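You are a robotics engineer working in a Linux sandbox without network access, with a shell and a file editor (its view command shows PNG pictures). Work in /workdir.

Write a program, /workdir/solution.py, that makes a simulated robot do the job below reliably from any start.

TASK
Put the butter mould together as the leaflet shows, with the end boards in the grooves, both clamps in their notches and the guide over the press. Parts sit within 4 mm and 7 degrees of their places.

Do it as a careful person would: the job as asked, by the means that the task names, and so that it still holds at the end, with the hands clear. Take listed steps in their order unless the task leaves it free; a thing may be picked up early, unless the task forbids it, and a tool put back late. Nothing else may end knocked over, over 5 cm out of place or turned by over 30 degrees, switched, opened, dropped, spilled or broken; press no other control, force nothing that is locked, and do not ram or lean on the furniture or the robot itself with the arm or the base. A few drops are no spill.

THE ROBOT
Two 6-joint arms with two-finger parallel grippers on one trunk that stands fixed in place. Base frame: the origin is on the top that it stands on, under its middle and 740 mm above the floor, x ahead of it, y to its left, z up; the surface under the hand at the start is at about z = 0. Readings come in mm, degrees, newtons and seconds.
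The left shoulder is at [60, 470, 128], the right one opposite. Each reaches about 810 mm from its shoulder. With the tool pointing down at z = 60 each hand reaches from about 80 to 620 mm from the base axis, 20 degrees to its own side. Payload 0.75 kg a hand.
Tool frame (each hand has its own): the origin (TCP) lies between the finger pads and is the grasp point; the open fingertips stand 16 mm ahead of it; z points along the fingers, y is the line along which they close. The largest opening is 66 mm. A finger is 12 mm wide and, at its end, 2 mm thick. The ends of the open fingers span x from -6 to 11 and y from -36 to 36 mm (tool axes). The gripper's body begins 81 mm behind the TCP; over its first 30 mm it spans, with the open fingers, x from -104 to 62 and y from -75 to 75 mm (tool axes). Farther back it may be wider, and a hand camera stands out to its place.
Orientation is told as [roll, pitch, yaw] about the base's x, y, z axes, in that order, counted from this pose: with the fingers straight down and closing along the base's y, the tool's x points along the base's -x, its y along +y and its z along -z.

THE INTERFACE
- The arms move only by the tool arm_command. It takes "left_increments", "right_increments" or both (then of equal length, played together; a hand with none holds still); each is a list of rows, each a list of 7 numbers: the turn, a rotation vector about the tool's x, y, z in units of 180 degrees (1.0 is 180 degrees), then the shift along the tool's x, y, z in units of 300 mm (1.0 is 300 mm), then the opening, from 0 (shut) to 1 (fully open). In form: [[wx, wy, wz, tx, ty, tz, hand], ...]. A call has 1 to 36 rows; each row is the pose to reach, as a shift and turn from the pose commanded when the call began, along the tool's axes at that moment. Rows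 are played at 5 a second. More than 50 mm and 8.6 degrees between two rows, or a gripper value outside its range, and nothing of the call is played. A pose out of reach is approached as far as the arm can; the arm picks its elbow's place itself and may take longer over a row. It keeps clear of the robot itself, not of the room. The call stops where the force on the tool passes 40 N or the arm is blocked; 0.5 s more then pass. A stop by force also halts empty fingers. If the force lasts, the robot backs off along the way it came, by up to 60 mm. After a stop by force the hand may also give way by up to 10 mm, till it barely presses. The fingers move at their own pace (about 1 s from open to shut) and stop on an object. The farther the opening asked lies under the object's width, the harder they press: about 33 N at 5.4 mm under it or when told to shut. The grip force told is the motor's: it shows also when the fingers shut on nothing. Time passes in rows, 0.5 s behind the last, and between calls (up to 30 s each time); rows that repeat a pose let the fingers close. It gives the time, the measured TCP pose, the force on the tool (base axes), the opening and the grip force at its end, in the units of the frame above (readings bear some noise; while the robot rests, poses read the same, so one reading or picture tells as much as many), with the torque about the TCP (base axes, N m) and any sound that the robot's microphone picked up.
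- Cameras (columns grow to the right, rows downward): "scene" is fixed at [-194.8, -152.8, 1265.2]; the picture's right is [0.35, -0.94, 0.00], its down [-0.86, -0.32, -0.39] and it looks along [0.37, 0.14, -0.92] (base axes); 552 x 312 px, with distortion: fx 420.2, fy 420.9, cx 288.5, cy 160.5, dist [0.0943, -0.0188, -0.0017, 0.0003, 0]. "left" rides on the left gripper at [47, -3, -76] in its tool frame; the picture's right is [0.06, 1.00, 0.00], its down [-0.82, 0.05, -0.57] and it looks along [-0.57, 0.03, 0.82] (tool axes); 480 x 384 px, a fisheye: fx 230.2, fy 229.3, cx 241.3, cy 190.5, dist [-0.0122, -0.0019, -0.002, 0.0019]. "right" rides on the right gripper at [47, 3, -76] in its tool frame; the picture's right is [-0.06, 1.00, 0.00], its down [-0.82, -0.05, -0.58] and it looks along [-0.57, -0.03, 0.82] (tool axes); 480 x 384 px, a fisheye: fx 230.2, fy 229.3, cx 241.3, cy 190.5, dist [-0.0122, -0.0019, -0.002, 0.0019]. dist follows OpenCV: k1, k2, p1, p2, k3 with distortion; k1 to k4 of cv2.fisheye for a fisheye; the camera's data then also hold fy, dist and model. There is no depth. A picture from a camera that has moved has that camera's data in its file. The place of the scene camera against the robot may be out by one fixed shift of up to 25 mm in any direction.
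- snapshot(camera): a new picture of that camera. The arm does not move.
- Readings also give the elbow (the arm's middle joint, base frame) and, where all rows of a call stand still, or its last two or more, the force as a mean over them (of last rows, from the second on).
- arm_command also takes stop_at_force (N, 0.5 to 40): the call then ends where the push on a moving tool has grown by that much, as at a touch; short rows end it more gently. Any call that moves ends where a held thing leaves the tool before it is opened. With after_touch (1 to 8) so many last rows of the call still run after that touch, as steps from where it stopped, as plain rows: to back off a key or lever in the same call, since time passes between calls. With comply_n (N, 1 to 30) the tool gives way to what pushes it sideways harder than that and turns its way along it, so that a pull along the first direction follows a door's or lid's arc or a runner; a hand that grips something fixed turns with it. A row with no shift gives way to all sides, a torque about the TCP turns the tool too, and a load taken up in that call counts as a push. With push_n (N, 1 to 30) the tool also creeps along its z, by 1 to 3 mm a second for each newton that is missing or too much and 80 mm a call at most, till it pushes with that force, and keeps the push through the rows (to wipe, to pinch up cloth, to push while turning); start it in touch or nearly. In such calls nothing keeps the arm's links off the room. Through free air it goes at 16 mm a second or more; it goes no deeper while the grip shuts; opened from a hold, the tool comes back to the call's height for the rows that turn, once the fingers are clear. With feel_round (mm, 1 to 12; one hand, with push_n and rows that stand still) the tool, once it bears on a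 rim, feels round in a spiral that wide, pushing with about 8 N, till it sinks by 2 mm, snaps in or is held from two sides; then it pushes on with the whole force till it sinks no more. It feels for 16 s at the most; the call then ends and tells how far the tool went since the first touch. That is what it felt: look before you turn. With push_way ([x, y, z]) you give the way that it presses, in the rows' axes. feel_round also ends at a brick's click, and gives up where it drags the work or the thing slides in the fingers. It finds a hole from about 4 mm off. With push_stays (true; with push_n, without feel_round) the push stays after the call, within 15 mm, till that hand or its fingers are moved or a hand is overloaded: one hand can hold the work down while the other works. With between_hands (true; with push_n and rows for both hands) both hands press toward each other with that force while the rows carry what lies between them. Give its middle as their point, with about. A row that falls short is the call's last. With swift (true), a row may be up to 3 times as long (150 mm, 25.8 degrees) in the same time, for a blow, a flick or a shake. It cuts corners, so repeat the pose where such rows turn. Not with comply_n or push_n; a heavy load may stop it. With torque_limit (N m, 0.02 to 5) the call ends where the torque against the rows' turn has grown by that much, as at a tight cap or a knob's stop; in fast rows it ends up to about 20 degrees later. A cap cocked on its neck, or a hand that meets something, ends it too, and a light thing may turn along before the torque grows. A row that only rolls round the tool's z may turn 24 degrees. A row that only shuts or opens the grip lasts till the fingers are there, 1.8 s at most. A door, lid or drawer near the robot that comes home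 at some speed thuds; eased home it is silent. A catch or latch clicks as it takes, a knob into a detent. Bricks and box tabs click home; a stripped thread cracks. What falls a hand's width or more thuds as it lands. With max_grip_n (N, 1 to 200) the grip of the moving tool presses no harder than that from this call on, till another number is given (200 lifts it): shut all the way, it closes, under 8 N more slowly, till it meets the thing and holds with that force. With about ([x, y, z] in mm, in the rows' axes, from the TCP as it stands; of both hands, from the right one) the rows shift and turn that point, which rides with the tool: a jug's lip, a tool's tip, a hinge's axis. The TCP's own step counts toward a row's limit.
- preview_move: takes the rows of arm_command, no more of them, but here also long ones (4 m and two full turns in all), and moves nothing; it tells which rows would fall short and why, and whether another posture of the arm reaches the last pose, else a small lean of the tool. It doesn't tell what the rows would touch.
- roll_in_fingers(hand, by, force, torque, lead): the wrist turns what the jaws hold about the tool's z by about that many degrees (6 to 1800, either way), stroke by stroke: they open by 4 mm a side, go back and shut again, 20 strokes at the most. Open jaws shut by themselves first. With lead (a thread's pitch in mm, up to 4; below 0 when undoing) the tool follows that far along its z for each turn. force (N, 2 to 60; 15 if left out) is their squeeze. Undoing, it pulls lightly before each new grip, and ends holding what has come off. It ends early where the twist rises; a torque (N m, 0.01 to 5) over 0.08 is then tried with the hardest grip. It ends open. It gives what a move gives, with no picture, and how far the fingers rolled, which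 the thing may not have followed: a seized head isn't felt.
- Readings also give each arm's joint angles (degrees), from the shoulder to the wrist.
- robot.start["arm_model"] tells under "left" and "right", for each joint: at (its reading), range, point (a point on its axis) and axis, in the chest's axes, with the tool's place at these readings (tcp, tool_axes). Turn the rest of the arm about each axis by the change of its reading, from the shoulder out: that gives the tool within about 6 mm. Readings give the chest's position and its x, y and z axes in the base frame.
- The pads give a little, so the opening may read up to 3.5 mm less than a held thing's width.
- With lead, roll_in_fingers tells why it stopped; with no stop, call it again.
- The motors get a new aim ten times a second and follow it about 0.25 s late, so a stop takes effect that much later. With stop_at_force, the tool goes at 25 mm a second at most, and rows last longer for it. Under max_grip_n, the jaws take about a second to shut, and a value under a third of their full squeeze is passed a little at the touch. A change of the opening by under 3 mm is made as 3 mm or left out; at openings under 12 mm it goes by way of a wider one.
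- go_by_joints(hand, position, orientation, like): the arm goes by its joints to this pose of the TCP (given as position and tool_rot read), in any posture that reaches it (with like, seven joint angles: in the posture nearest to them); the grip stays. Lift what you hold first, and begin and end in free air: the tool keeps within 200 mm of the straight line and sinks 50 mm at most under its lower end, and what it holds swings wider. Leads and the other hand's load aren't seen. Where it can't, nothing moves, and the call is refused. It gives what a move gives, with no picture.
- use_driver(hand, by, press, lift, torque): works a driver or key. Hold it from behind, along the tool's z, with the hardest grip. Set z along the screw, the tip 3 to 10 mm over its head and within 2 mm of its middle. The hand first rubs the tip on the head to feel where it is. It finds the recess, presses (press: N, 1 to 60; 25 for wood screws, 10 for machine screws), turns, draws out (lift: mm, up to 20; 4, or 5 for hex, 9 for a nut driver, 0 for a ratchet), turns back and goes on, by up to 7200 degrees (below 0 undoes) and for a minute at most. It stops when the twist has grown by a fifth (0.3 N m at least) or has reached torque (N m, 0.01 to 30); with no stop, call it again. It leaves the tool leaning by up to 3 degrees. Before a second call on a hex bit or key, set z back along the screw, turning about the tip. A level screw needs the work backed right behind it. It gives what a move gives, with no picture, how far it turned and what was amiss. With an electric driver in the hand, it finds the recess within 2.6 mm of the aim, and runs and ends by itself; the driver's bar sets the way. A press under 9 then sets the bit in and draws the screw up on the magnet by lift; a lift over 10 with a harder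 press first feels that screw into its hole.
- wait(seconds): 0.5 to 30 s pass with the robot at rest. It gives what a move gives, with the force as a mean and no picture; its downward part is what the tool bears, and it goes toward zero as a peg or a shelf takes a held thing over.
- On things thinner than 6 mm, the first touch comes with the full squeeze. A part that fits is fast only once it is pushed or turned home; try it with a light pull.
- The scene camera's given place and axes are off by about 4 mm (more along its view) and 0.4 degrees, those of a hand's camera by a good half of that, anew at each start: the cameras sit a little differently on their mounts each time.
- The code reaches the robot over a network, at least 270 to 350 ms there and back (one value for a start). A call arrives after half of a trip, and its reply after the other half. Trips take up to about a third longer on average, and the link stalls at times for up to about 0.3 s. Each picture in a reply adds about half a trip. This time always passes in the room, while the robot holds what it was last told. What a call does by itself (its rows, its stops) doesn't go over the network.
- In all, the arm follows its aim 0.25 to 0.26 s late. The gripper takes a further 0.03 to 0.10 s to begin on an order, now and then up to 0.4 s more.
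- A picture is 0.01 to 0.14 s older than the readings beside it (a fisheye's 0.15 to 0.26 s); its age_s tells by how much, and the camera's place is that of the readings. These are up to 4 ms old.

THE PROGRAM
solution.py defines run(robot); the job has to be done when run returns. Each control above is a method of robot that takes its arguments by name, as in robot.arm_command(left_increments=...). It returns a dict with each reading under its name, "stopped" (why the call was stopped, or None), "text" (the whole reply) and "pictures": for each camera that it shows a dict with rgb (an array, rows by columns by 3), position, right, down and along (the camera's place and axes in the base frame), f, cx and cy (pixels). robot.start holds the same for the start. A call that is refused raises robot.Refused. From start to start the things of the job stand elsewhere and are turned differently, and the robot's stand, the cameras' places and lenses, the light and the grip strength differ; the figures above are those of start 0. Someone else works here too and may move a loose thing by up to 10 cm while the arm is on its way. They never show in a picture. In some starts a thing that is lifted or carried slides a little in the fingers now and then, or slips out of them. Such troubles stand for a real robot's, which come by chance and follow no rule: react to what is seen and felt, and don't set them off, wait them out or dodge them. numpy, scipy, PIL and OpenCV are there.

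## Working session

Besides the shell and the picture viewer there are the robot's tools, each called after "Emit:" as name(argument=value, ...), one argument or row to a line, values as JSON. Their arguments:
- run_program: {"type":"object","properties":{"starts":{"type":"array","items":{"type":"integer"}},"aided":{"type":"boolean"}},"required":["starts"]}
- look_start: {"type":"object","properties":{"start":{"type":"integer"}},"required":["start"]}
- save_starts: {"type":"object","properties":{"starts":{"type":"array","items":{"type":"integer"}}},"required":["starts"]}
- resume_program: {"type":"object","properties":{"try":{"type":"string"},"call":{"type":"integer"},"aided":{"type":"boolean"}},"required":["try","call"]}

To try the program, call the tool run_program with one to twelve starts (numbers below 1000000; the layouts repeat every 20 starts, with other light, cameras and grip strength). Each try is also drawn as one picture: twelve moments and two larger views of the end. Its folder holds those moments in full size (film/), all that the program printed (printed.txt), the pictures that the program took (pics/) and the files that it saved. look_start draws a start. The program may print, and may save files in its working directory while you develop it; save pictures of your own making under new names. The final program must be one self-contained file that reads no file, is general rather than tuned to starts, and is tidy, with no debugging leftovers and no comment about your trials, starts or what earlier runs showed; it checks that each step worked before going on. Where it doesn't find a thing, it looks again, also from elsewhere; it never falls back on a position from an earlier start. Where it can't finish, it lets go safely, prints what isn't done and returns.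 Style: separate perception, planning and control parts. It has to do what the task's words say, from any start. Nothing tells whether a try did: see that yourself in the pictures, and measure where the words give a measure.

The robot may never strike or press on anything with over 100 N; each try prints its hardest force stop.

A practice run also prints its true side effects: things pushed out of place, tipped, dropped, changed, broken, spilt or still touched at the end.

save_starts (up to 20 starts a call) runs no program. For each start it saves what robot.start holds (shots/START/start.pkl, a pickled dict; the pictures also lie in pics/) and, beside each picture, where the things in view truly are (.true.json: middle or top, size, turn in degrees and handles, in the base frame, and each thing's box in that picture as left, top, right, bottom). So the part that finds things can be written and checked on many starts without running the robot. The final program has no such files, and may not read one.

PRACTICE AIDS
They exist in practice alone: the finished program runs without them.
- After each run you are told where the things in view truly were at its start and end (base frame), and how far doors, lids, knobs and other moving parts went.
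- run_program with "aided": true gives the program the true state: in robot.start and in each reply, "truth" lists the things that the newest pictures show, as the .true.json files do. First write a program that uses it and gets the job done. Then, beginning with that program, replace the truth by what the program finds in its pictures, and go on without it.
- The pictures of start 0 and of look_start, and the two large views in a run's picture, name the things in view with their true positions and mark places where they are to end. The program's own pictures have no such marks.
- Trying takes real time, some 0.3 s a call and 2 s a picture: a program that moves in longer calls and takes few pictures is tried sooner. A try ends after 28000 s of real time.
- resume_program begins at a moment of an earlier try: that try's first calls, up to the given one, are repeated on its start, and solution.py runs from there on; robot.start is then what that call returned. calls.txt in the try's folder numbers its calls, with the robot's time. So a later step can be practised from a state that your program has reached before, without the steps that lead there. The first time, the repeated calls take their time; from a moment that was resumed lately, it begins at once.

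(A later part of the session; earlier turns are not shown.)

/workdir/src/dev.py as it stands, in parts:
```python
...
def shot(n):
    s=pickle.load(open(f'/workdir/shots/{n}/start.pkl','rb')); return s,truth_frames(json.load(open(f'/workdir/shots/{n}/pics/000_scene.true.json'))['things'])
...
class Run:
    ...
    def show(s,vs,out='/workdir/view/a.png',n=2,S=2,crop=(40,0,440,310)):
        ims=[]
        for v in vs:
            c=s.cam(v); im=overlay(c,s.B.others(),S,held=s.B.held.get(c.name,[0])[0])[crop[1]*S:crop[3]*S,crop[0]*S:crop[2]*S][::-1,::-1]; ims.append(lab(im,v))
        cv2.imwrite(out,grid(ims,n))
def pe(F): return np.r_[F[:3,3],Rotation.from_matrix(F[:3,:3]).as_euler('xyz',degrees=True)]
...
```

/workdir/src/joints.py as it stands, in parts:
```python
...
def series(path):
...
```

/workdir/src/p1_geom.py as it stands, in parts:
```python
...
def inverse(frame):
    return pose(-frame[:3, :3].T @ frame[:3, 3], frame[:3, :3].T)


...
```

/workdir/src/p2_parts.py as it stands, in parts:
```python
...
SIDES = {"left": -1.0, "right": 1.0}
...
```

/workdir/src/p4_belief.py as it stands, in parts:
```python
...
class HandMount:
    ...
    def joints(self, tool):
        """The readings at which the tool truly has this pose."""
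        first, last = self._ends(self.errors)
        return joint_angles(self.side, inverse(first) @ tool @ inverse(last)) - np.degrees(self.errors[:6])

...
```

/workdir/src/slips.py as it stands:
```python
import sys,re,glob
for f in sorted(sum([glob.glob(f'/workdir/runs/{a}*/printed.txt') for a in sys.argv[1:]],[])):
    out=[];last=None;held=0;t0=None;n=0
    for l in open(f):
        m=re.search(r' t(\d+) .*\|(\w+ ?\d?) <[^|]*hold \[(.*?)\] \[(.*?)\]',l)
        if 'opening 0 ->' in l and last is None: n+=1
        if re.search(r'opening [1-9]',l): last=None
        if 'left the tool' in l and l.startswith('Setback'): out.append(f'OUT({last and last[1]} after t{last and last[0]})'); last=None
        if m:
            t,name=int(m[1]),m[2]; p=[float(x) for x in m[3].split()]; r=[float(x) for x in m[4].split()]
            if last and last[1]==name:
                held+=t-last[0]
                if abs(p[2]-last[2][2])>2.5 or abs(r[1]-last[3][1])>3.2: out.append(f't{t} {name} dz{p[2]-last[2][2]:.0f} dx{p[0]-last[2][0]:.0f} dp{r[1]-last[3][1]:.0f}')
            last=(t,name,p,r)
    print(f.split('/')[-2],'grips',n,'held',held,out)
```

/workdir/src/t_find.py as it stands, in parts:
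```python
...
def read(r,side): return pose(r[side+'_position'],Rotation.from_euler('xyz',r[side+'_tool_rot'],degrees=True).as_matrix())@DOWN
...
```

```bash
cd /workdir; export OMP_NUM_THREADS=1; cat > src/t_fric.py <<'E'
exec(open('/workdir/src/joints.py').read().split("if __name__")[0])
import re
for path in sys.argv[1:]:
    touch={int(m[1]) for m in re.finditer(r'#(\d+) [lr] n\d+T',open(f'/workdir/runs/{path}/printed.txt').read())}
    S=series(path)
    for side in SIDES:
        D=[d for d in S if d['side']==side]
        line=f'{path[-2:]} {side:5s}'
        for j in range(6):
            same=[];rev=[];prev=None
            for d in D:
                dq=d['q1'][j]-d['q0'][j]; e=d['c1'][j]-d['q1'][j]
                if np.abs(d['q1']-d['q0']).max()>8 or d['i'] in touch or d['i']-1 in touch or abs(d['c1']-d['c0']).max()<1e-6: prev=None; continue
                if abs(dq)>0.2:
                    if prev is not None:
                        (same if prev[0]*dq>0 else rev).append((e-prev[1])*np.sign(dq))
                    prev=(dq,e)
            mad=lambda x:1.48*np.median(np.abs(x-np.median(x))) if len(x) else 0
            line+=' | q%d n%d s%.2f n%d f%.2f s%.2f'%(j+1,len(same),mad(np.array(same))/1.41,len(rev),np.median(rev)/2 if rev else 0,mad(np.array(rev))/1.41)
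        print(line)
E
python3 src/t_fric.py 010_start31 010_start36 010_start30 010_start21 010_start35 009_start4 009_start1; python3 src/joints.py 010_start31 010_start36 010_start30
```

```text
31 left  | q1 n0 s0.00 n2 f0.06 s0.09 | q2 n6 s0.05 n1 f0.86 s0.00 | q3 n9 s0.20 n0 f0.00 s0.00 | q4 n3 s0.01 n2 f-0.01 s0.10 | q5 n10 s0.20 n0 f0.00 s0.00 | q6 n5 s0.09 n1 f0.04 s0.00
31 right | q1 n2 s0.13 n13 f0.06 s0.07 | q2 n13 s0.15 n4 f0.92 s0.11 | q3 n24 s0.20 n4 f0.41 s0.45 | q4 n4 s0.10 n13 f-0.03 s0.08 | q5 n23 s0.23 n8 f0.09 s0.16 | q6 n8 s0.12 n8 f0.04 s0.26
36 left  | q1 n5 s0.16 n6 f0.04 s0.07 | q2 n13 s0.11 n4 f0.70 s0.16 | q3 n20 s0.12 n1 f0.52 s0.00 | q4 n3 s0.08 n3 f-0.03 s0.18 | q5 n20 s0.17 n5 f0.16 s0.19 | q6 n6 s0.28 n4 f0.12 s0.02
36 right | q1 n10 s0.03 n31 f0.08 s0.07 | q2 n23 s0.15 n22 f0.79 s0.19 | q3 n72 s0.15 n22 f0.15 s0.21 | q4 n28 s0.12 n45 f-0.00 s0.12 | q5 n73 s0.16 n39 f0.04 s0.14 | q6 n32 s0.11 n86 f0.07 s0.12
30 left  | q1 n1 s0.00 n1 f0.15 s0.00 | q2 n4 s0.03 n1 f0.69 s0.00 | q3 n9 s0.08 n0 f0.00 s0.00 | q4 n3 s0.08 n0 f0.00 s0.00 | q5 n8 s0.10 n2 f-0.08 s0.04 | q6 n2 s0.12 n3 f0.02 s0.02
30 right | q1 n1 s0.00 n1 f0.14 s0.00 | q2 n30 s0.10 n9 f0.62 s0.10 | q3 n35 s0.17 n7 f0.50 s0.23 | q4 n8 s0.12 n4 f0.03 s0.06 | q5 n32 s0.20 n7 f0.24 s0.40 | q6 n10 s0.15 n11 f0.04 s0.20
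21 left  | q1 n3 s0.04 n7 f0.11 s0.04 | q2 n21 s0.09 n11 f0.73 s0.38 | q3 n22 s0.30 n18 f0.16 s0.34 | q4 n7 s0.06 n5 f0.02 s0.05 | q5 n25 s0.25 n20 f-0.03 s0.27 | q6 n4 s0.04 n17 f0.12 s0.10
21 right | q1 n0 s0.00 n0 f0.00 s0.00 | q2 n2 s0.10 n0 f0.00 s0.00 | q3 n2 s0.17 n0 f0.00 s0.00 | q4 n1 s0.00 n1 f0.01 s0.00 | q5 n2 s0.11 n0 f0.00 s0.00 | q6 n1 s0.00 n0 f0.00 s0.00
35 left  | q1 n0 s0.00 n2 f0.09 s0.07 | q2 n5 s0.13 n0 f0.00 s0.00 | q3 n7 s0.04 n0 f0.00 s0.00 | q4 n1 s0.00 n1 f0.05 s0.00 | q5 n7 s0.09 n0 f0.00 s0.00 | q6 n1 s0.00 n3 f0.06 s0.08
35 right | q1 n12 s0.06 n5 f0.18 s0.05 | q2 n39 s0.11 n18 f0.61 s0.42 | q3 n48 s0.22 n32 f0.15 s0.31 | q4 n20 s0.14 n14 f0.11 s0.14 | q5 n47 s0.15 n33 f0.07 s0.37 | q6 n21 s0.19 n26 f0.13 s0.14
t4 left  | q1 n2 s0.14 n1 f0.25 s0.00 | q2 n13 s0.10 n1 f0.60 s0.00 | q3 n16 s0.20 n2 f0.14 s0.07 | q4 n0 s0.00 n4 f0.04 s0.08 | q5 n17 s0.24 n4 f0.04 s0.15 | q6 n9 s0.08 n7 f0.04 s0.10
t4 right | q1 n1 s0.00 n6 f0.07 s0.15 | q2 n11 s0.19 n2 f0.39 s0.64 | q3 n16 s0.33 n6 f0.12 s1.06 | q4 n3 s0.06 n7 f0.04 s0.08 | q5 n18 s0.32 n6 f0.13 s0.50 | q6 n5 s0.01 n5 f0.16 s0.26
t1 left  | q1 n2 s0.22 n3 f0.13 s0.07 | q2 n9 s0.12 n3 f0.48 s0.28 | q3 n14 s0.29 n3 f0.14 s0.05 | q4 n2 s0.25 n3 f-0.01 s0.02 | q5 n14 s0.25 n6 f0.17 s0.26 | q6 n2 s0.06 n5 f0.13 s0.13
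t1 right | q1 n1 s0.00 n9 f0.12 s0.10 | q2 n14 s0.10 n4 f0.78 s0.04 | q3 n22 s0.17 n8 f0.26 s0.13 | q4 n6 s0.09 n4 f0.02 s0.04 | q5 n22 s0.15 n8 f0.06 s0.10 | q6 n9 s0.11 n10 f0.11 s0.14
```

View /workdir/view/a.png

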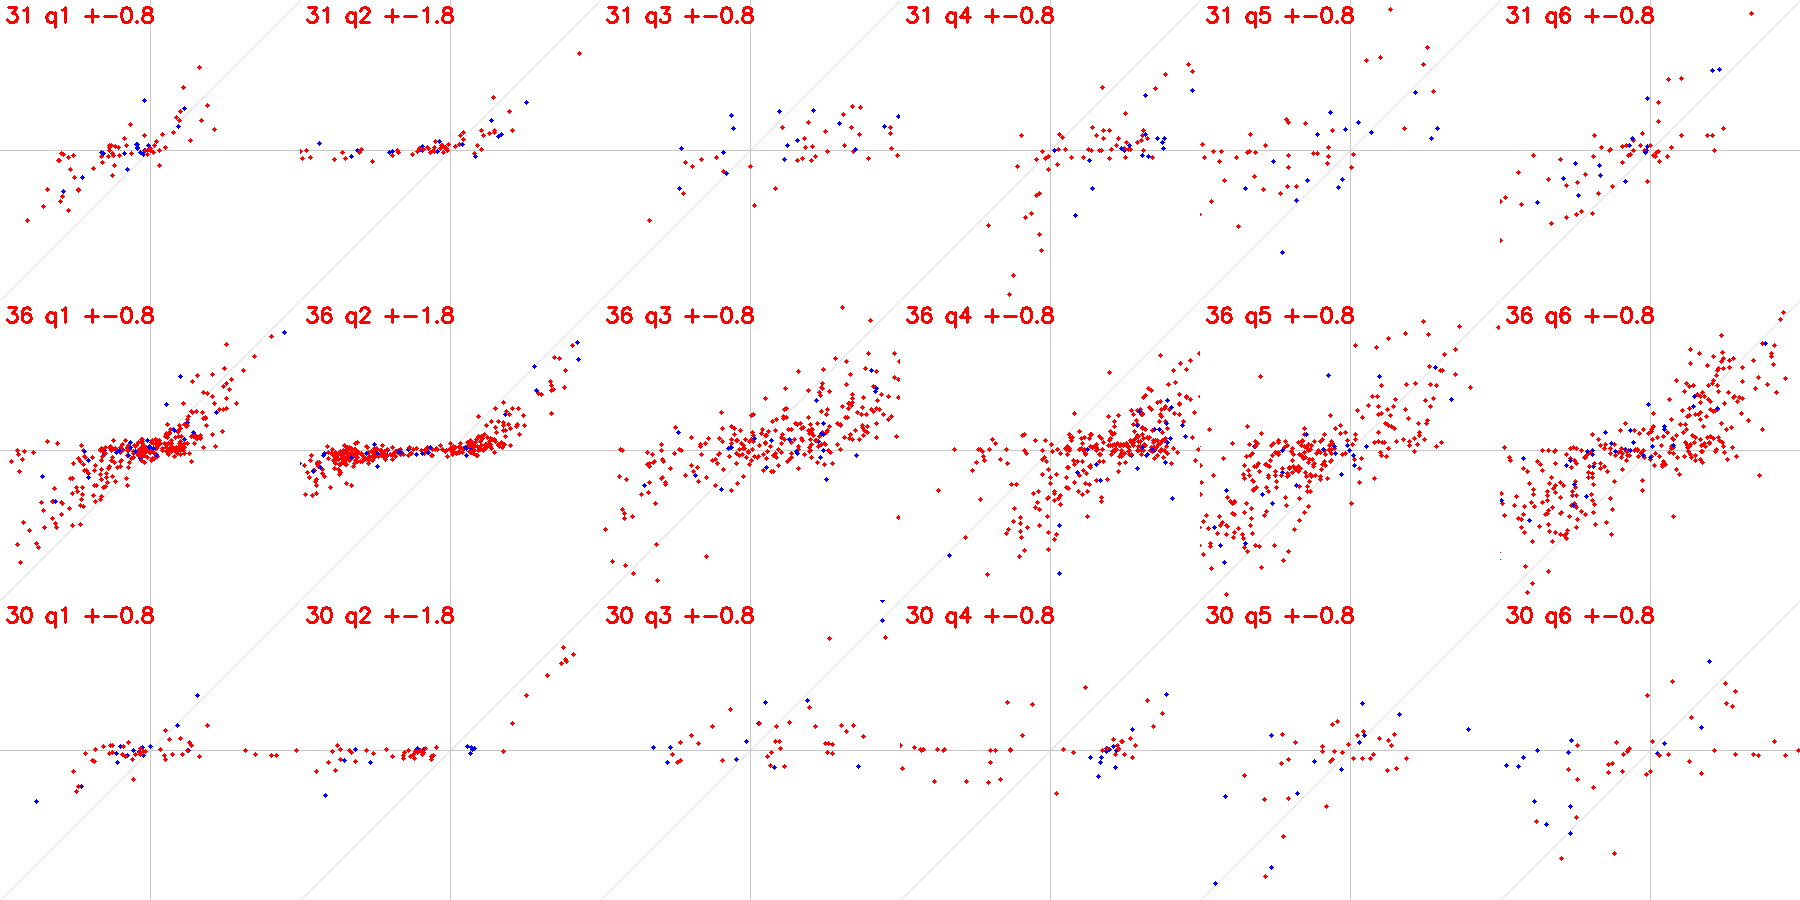

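```bash
cd /workdir; python3 src/slips.py 009 010; for r in 21 35; do grep -n -B7 -A3 "left the tool" runs/010_start$r/printed.txt | cut -c1-260 | head -24; done
```

```text
009_start1 grips 9 held 0 []
009_start15 grips 8 held 0 []
009_start4 grips 10 held 0 []
010_start21 grips 5 held 434 ['t223 side 1 dz3 dx0 dp0', 't344 side 1 dz4 dx-2 dp2', 't346 side 1 dz1 dx1 dp-4', 't447 side 2 dz5 dx0 dp-0', 't567 side 2 dz-1 dx-1 dp3', 't601 side 2 dz-1 dx-0 dp4', 'OUT(side 2 after t615)']
010_start30 grips 13 held 721 ['t827 clamp 2 dz-3 dx1 dp-2']
010_start31 grips 11 held 301 []
010_start35 grips 15 held 933 ['t129 side 2 dz6 dx0 dp0', 't180 end 1 dz6 dx-2 dp-5', 't204 end 1 dz0 dx-0 dp-10', 't316 end 2 dz10 dx2 dp0', 't419 end 2 dz3 dx1 dp-2', 't549 clamp 1 dz-7 dx0 dp1', 't577 clamp 1 dz-12 dx1 dp1', 't600 clamp 1 dz-1 dx-0 dp-4', 't604 clamp 1 dz1 dx0 dp-3', 't731 clamp 2 dz7 dx-0 dp-0', 'OUT(clamp 2 after t764)', 't1203 clamp 2 dz3 dx-0 dp-1']
010_start36 grips 12 held 1198 ['t695 clamp 2 dz-0 dx2 dp-8']
010_start39 grips 48 held 0 []
303-    #273 l n12T at[292.  -31.7  92.6] miss[-1.4  0.9  2. ][ 0.2  0.2 -0.2] F[-0.9  3.1  4.5] w13.3
304-Setback: the left arm can't reach there
305-    #274 opening 0 -> 13.3 f32.9 at[292.1 -31.7  92.6]
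306-== put_down []
307-    #275 l n28 at[374.3 116.6 122.2] miss[-0.2  2.3  1.5][-0.6  0.3  0.3] F[ 1.7 -1.8  3.1] w13.3
308-  #276 v68 t615 l 0.2s d[ 1.  -1.2 -0.7]   |side 2 <-1:0.86 3:0.87> [-0.5  2.  -0.2] 2.5/3 hold [-4.2 -0.1 67.5] [   1.3   11.3 -179.5]
309-   TEXT time: 617.6 | left_position: [379.5, 122.8, 101.6] | left_tool_rot: [1.4, 13.5, -87.5] | left_wrist_force: [-1.1, 1.2, 2.7] | left_moment: [0.09, 0.19, -0.01] | left_grip_width: 0.0 | left_gripper_force: 24.5 | left_joint angles: [51.2, 32.3, 0.0, 
310:Setback: the left arm was stopped: stopped in row 7 (left hand): the held thing left the tool; the commanded pose is now the measured one
311-    #278 opening 0 -> 0.0 f24.3 at[373.2 112.   99.3]
312-    #280 opening 11 -> 11.1 f0.0 at[373.6 111.5  98.8]
313-    #281 l n7 at[373.2 111.7 135.6] miss[-0.5  0.3 -5.2][ 0.5  0.4 -0.2] F[ 0.7 -0.6 -5.3] w11.1
372-    #334 r n6 at[ 376.6 -250.    86.7] miss[-1.1 -0.1  0.8][0.1 0.1 0.1] F[ 0.5  1.2 -6. ] w13.0
373-  #335 v102 t755 r 0.2s d[-0.2 -0.3  0.6]   |clamp 2 <4:0.96 6:0.96> [ 0.8 -0.8 -1.2] 1.0/1 hold [-2.8 -0.1 47.5] [   0.2   11.8 -179.8]
374-    #336 r n31 at[189.1  11.6 171. ] miss[-0.7  2.4 -1.1][-0.3 -0.8  0.1] F[ 3.1 15.   3.7] w13.0
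375-  #337 v103 t764 r 1.8s d[-1.  -1.   0.2] BASE SIDE1 SIDE2 END1 END2 CLAMP1  |base <-71:0.44 -66:0.46 -74:0.46> [-0.1  2.4  0.6] 1.8/1 |clamp 2 <1:0.77 -2:0.76> [-1.4  1.5 -0.4] 2.1/2 hold [-3.2 -0.  47.5] [   0.2   12.  -179.8]
376-  #338 v104 t764 r 1.4s d[-0.   0.   0.3] BASE SIDE1 SIDE2 END1 END2 CLAMP1  |base <-70:0.44 -70:0.45 -76:0.45> [-0.1  2.4  0.6] 1.8/1 |clamp 2 <1:0.75 -2:0.75> [-1.4  1.5 -0.2] 2.1/2 hold [-3.2 -0.  47.6] [   0.3   12.  -179.8]
377-== find_again ['base']
378-   TEXT time: 774.8 | left_position: [316.2, 439.9, 240.8] | left_tool_rot: [-5.9, 0.2, -2.9] | left_wrist_force: [0.1, 0.2, -0.1] | left_moment: [0.0, 0.1, -0.02] | left_grip_width: 66.0 | left_gripper_force: 0.1 | left_joint angles: [2.1, -19.1, 0.0, 107
379:Setback: the right arm was stopped: stopped in row 19 (right hand): the held thing left the tool; the commanded pose is now the measured one
380-    #340 opening 0 -> 0.0 f14.7 at[ 352.  -179.2  249.6]
381-    #342 opening 11 -> 11.0 f0.0 at[ 351.8 -178.9  249.7]
382-    #343 r n7 at[ 352.9 -177.5  289.2] miss[ 1.1  1.3 -2.6][-0.4  0.2  0.2] F[-7.9 -7.1 -6.9] w11.0
```

```bash
cd /workdir; export OMP_NUM_THREADS=1; cat > /tmp/a.py <<'E'
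exec(open('/workdir/src/dev.py').read())
s,T=shot(19)
M=inverse(T['mat'])
for t in json.load(open('/workdir/shots/19/pics/000_scene.true.json'))['things']: print(t['name'],t['centre'],t['yaw'],t['tilt'])
for n in range(20):
    s,T=shot(n); M=inverse(T['mat']); F=M@T['base']; print(n,pe(T['mat'])[[0,1,5]],pe(F)[[0,1,2,5]].round(0))
R=Run('010_start39'); R.show([0,1,2,3],S=2,crop=(0,0,480,384))
E
python3 /tmp/a.py; sed -n 1,32p runs/010_start39/printed.txt | cut -c1-200
```

```text
butter mould base [199.0, -1.0, 22.0] -51.0 5
long mould side [290.0, 160.0, 48.0] 180.0 0
mould end board [245.0, -175.0, 44.0] -90.0 0
mould clamp [492.0, -219.0, 30.0] 170.0 0
long mould side [290.0, 235.0, 48.0] 0.0 0
mould end board [245.0, -240.0, 44.0] -90.0 0
mould clamp [151.0, -237.0, 19.0] -22.0 0
butter press [455.0, 180.0, 61.0] -86.0 0
press guide [429.0, -105.0, 25.0] -104.0 0
butter mould board [345.0, -5.0, 12.0] -90.0 0
butter mould leaflet [658.0, 36.0, 133.0] -87.0 0
0 [320.   9.   0.] [-101.  -12.    9.  -10.]
1 [314.   9.   4.] [-65.   1.  10. -90.]
2 [306.  -8.  -6.] [-89.   2.  10.  41.]
3 [346.  -7.  -2.] [-130.   13.    9.   92.]
4 [342.  21.   0.] [-146.   31.    8.  150.]
5 [323. -28.   2.] [-126.  -33.    9.  162.]
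6 [345.  -5.   0.] [-146.  -43.    8. -176.]
7 [345.  -5.   0.] [-147.   13.   10. -121.]
8 [342.  -1.   2.] [-103.    8.    9.    7.]
9 [344.  -4.  -2.] [-143.  -14.    8. -155.]
10 [338. -13.  -2.] [-105.   -6.    9.   24.]
11 [346.  -9.  -1.] [-150.  -67.    8.   -9.]
12 [340. -52.   2.] [-105.  -18.   10.  -80.]
13 [235.  50.  -2.] [-65.  -0.  10. -90.]
14 [341. -21.   0.] [-145.   34.    8.   90.]
15 [345.  -5.   0.] [-118.   14.    9.    7.]
16 [333.  40.  -2.] [-89.   7.  10.  60.]
17 [343. -43.  -1.] [-65.   1.  10. -90.]
18 [325.  81.  -5.] [-121.   25.    9. -167.]
19 [345.  -5.   0.] [-146.    4.    9.  -51.]
    #1 l n26 at[316.6 451.6 238.2] miss[-3.4  1.6  0.2][-1.  -0.4 -0.3] F[ 5.9 -1.7  3.7] w66.1
    #2 r n14 at[ 321.  -450.1  240.1] miss[ 1.  -0.1  2.1][ 0.5 -0.3  0.1] F[7.  0.3 5. ] w66.1
    #4 r n20 at[216.5 -33.4 206.3] miss[-1.5 -1.1 -7. ][-1.5 -0.3  0.1] F[-2.4 -8.  -2.2] w66.1
  #5 v0 t20 r 1.1s d[ 2.6  4.  -3.8]   |base <11:0.96 9:0.96> [-0.7  0.5 -0.1] 5.2/5
    #6 r n20 at[ 319.2 -449.6  241.3] miss[-0.8  0.4  3.3][ 0.8 -1.4 -0.4] F[ 6.8 -0.3  2.7] w66.1
    #7 l n20 at[213.1  39.8 204.9] miss[-3.8 -3.5 -7.6][ 1.2 -0.5  0.2] F[-2.7  8.4 -2.3] w66.1
  #8 v1 t32 l 1.2s d[ 4.4 -1.6  3.5]   |base <11:0.96 10:0.96> [-0.4  0.2 -0.2] 5.3/5
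== move_base []
    #9 l n8 at[248.1  40.   98.8] miss[ 2.2 -2.2  3.7][-0.2 -0.2  0.2] F[ 1.  -1.3  3.9] w66.1
  #10 v2 t36 l 0.5s d[-1.9 -0.2 -0.6]   |base <16:0.93 15:0.94> [-0.3 -0.  -0.2] 5.5/5
== slide_base []
== take ['base']
    #11 l n4 at[246.2  42.9  72.3] miss[ 0.2  1.  -1. ][-0.1 -0.1  0.1] F[-0.2 -0.6  3.5] w30.0
  #12 v3 t39 l 0.4s d[-0.5  0.1 -0.2]   |base <21:0.98 19:0.97> [-0.3  0.1  0. ] 5.5/5
    #13 l n5 at[246.6  41.7  46.8] miss[ 0.5 -0.3 -0.6][-0.3  0.1  0. ] F[ 1.  -2.1  3.3] w30.0
    #14 opening 0 -> 18.2 f33.1 at[246.3  42.2  46. ]
    #15 l n31T at[286.7  -5.9  42.3] miss[-35.1  -7.5  -2.1][1.7 2.3 4.1] F[-22.   22.8   5. ] w23.2
    #16 l n10T at[287.7  -7.2  42.5] miss[-46.1 -14.7  -1.9][1.5 2.6 4.3] F[-19.6  11.1   7.8] w23.9
    #17 l n13T at[297.1  -7.7  42.8] miss[-48.7 -22.2  -1.6][0.4 2.5 1.4] F[-18.7   8.4   1.8] w25.5
    #19 opening 30 -> 30.0 f1.1 at[287.4 -10.5  44.1]
    #20 l n7 at[286.8  -9.2  83. ] miss[-0.6  1.3 -3.1][0.7 0.3 0.1] F[ 0.2 -0.6 -5.5] w29.6
    #21 l n30 at[318.7 451.  240.3] miss[-1.3  1.   2.3][-1.1 -0.8 -0.2] F[ 5.5 -0.3  3.6] w65.7
    #22 r n19 at[237.9 -55.1 205.7] miss[-0.4  0.8 -7.4][-1.4 -0.2  0.4] F[-3.7 -8.7 -3.4] w66.1
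  #23 v4 t75 r 1.4s d[-0.7  0.2  0.4] MAT SIDE1 SIDE2 END1 CLAMP2 PRESS GUIDE  |base <-9:0.91 -6:0.95> [0.3 0.7 1.4] 4.2/5
== move_base []
    #24 r n19 at[ 321.  -448.   241.7] miss[1.  2.  3.7][ 0.9 -1.1 -0.2] F[7.1 1.1 2.4] w66.1
    #25 l n29 at[160.7 -43.9  88.2] miss[-7.9  0.  -2.4][ 0.4 -1.1 -0.3] F[-1.5 -0.1  3.4] w65.7
  #26 v5 t89 l 0.9s d[-1.5  1.1  0.4] MAT END1 END2  |base <16:0.93 14:0.93> [0.6 0.7 1. ] 4.4/5
== slide_base []
== take ['base']
    #27 l n3 at[170.  -45.4  68.4] miss[ 1.7 -0.9  0.2][ 0.2 -0.1 -0. ] F[ 0.4 -1.   2.7] w29.6
  #28 v6 t92 l 0.8s d[-0.8  0.5 -0.2] MAT END1 END2  |base <17:0.93 15:0.93> [0.7 0.7 0.9] 4.5/5
```

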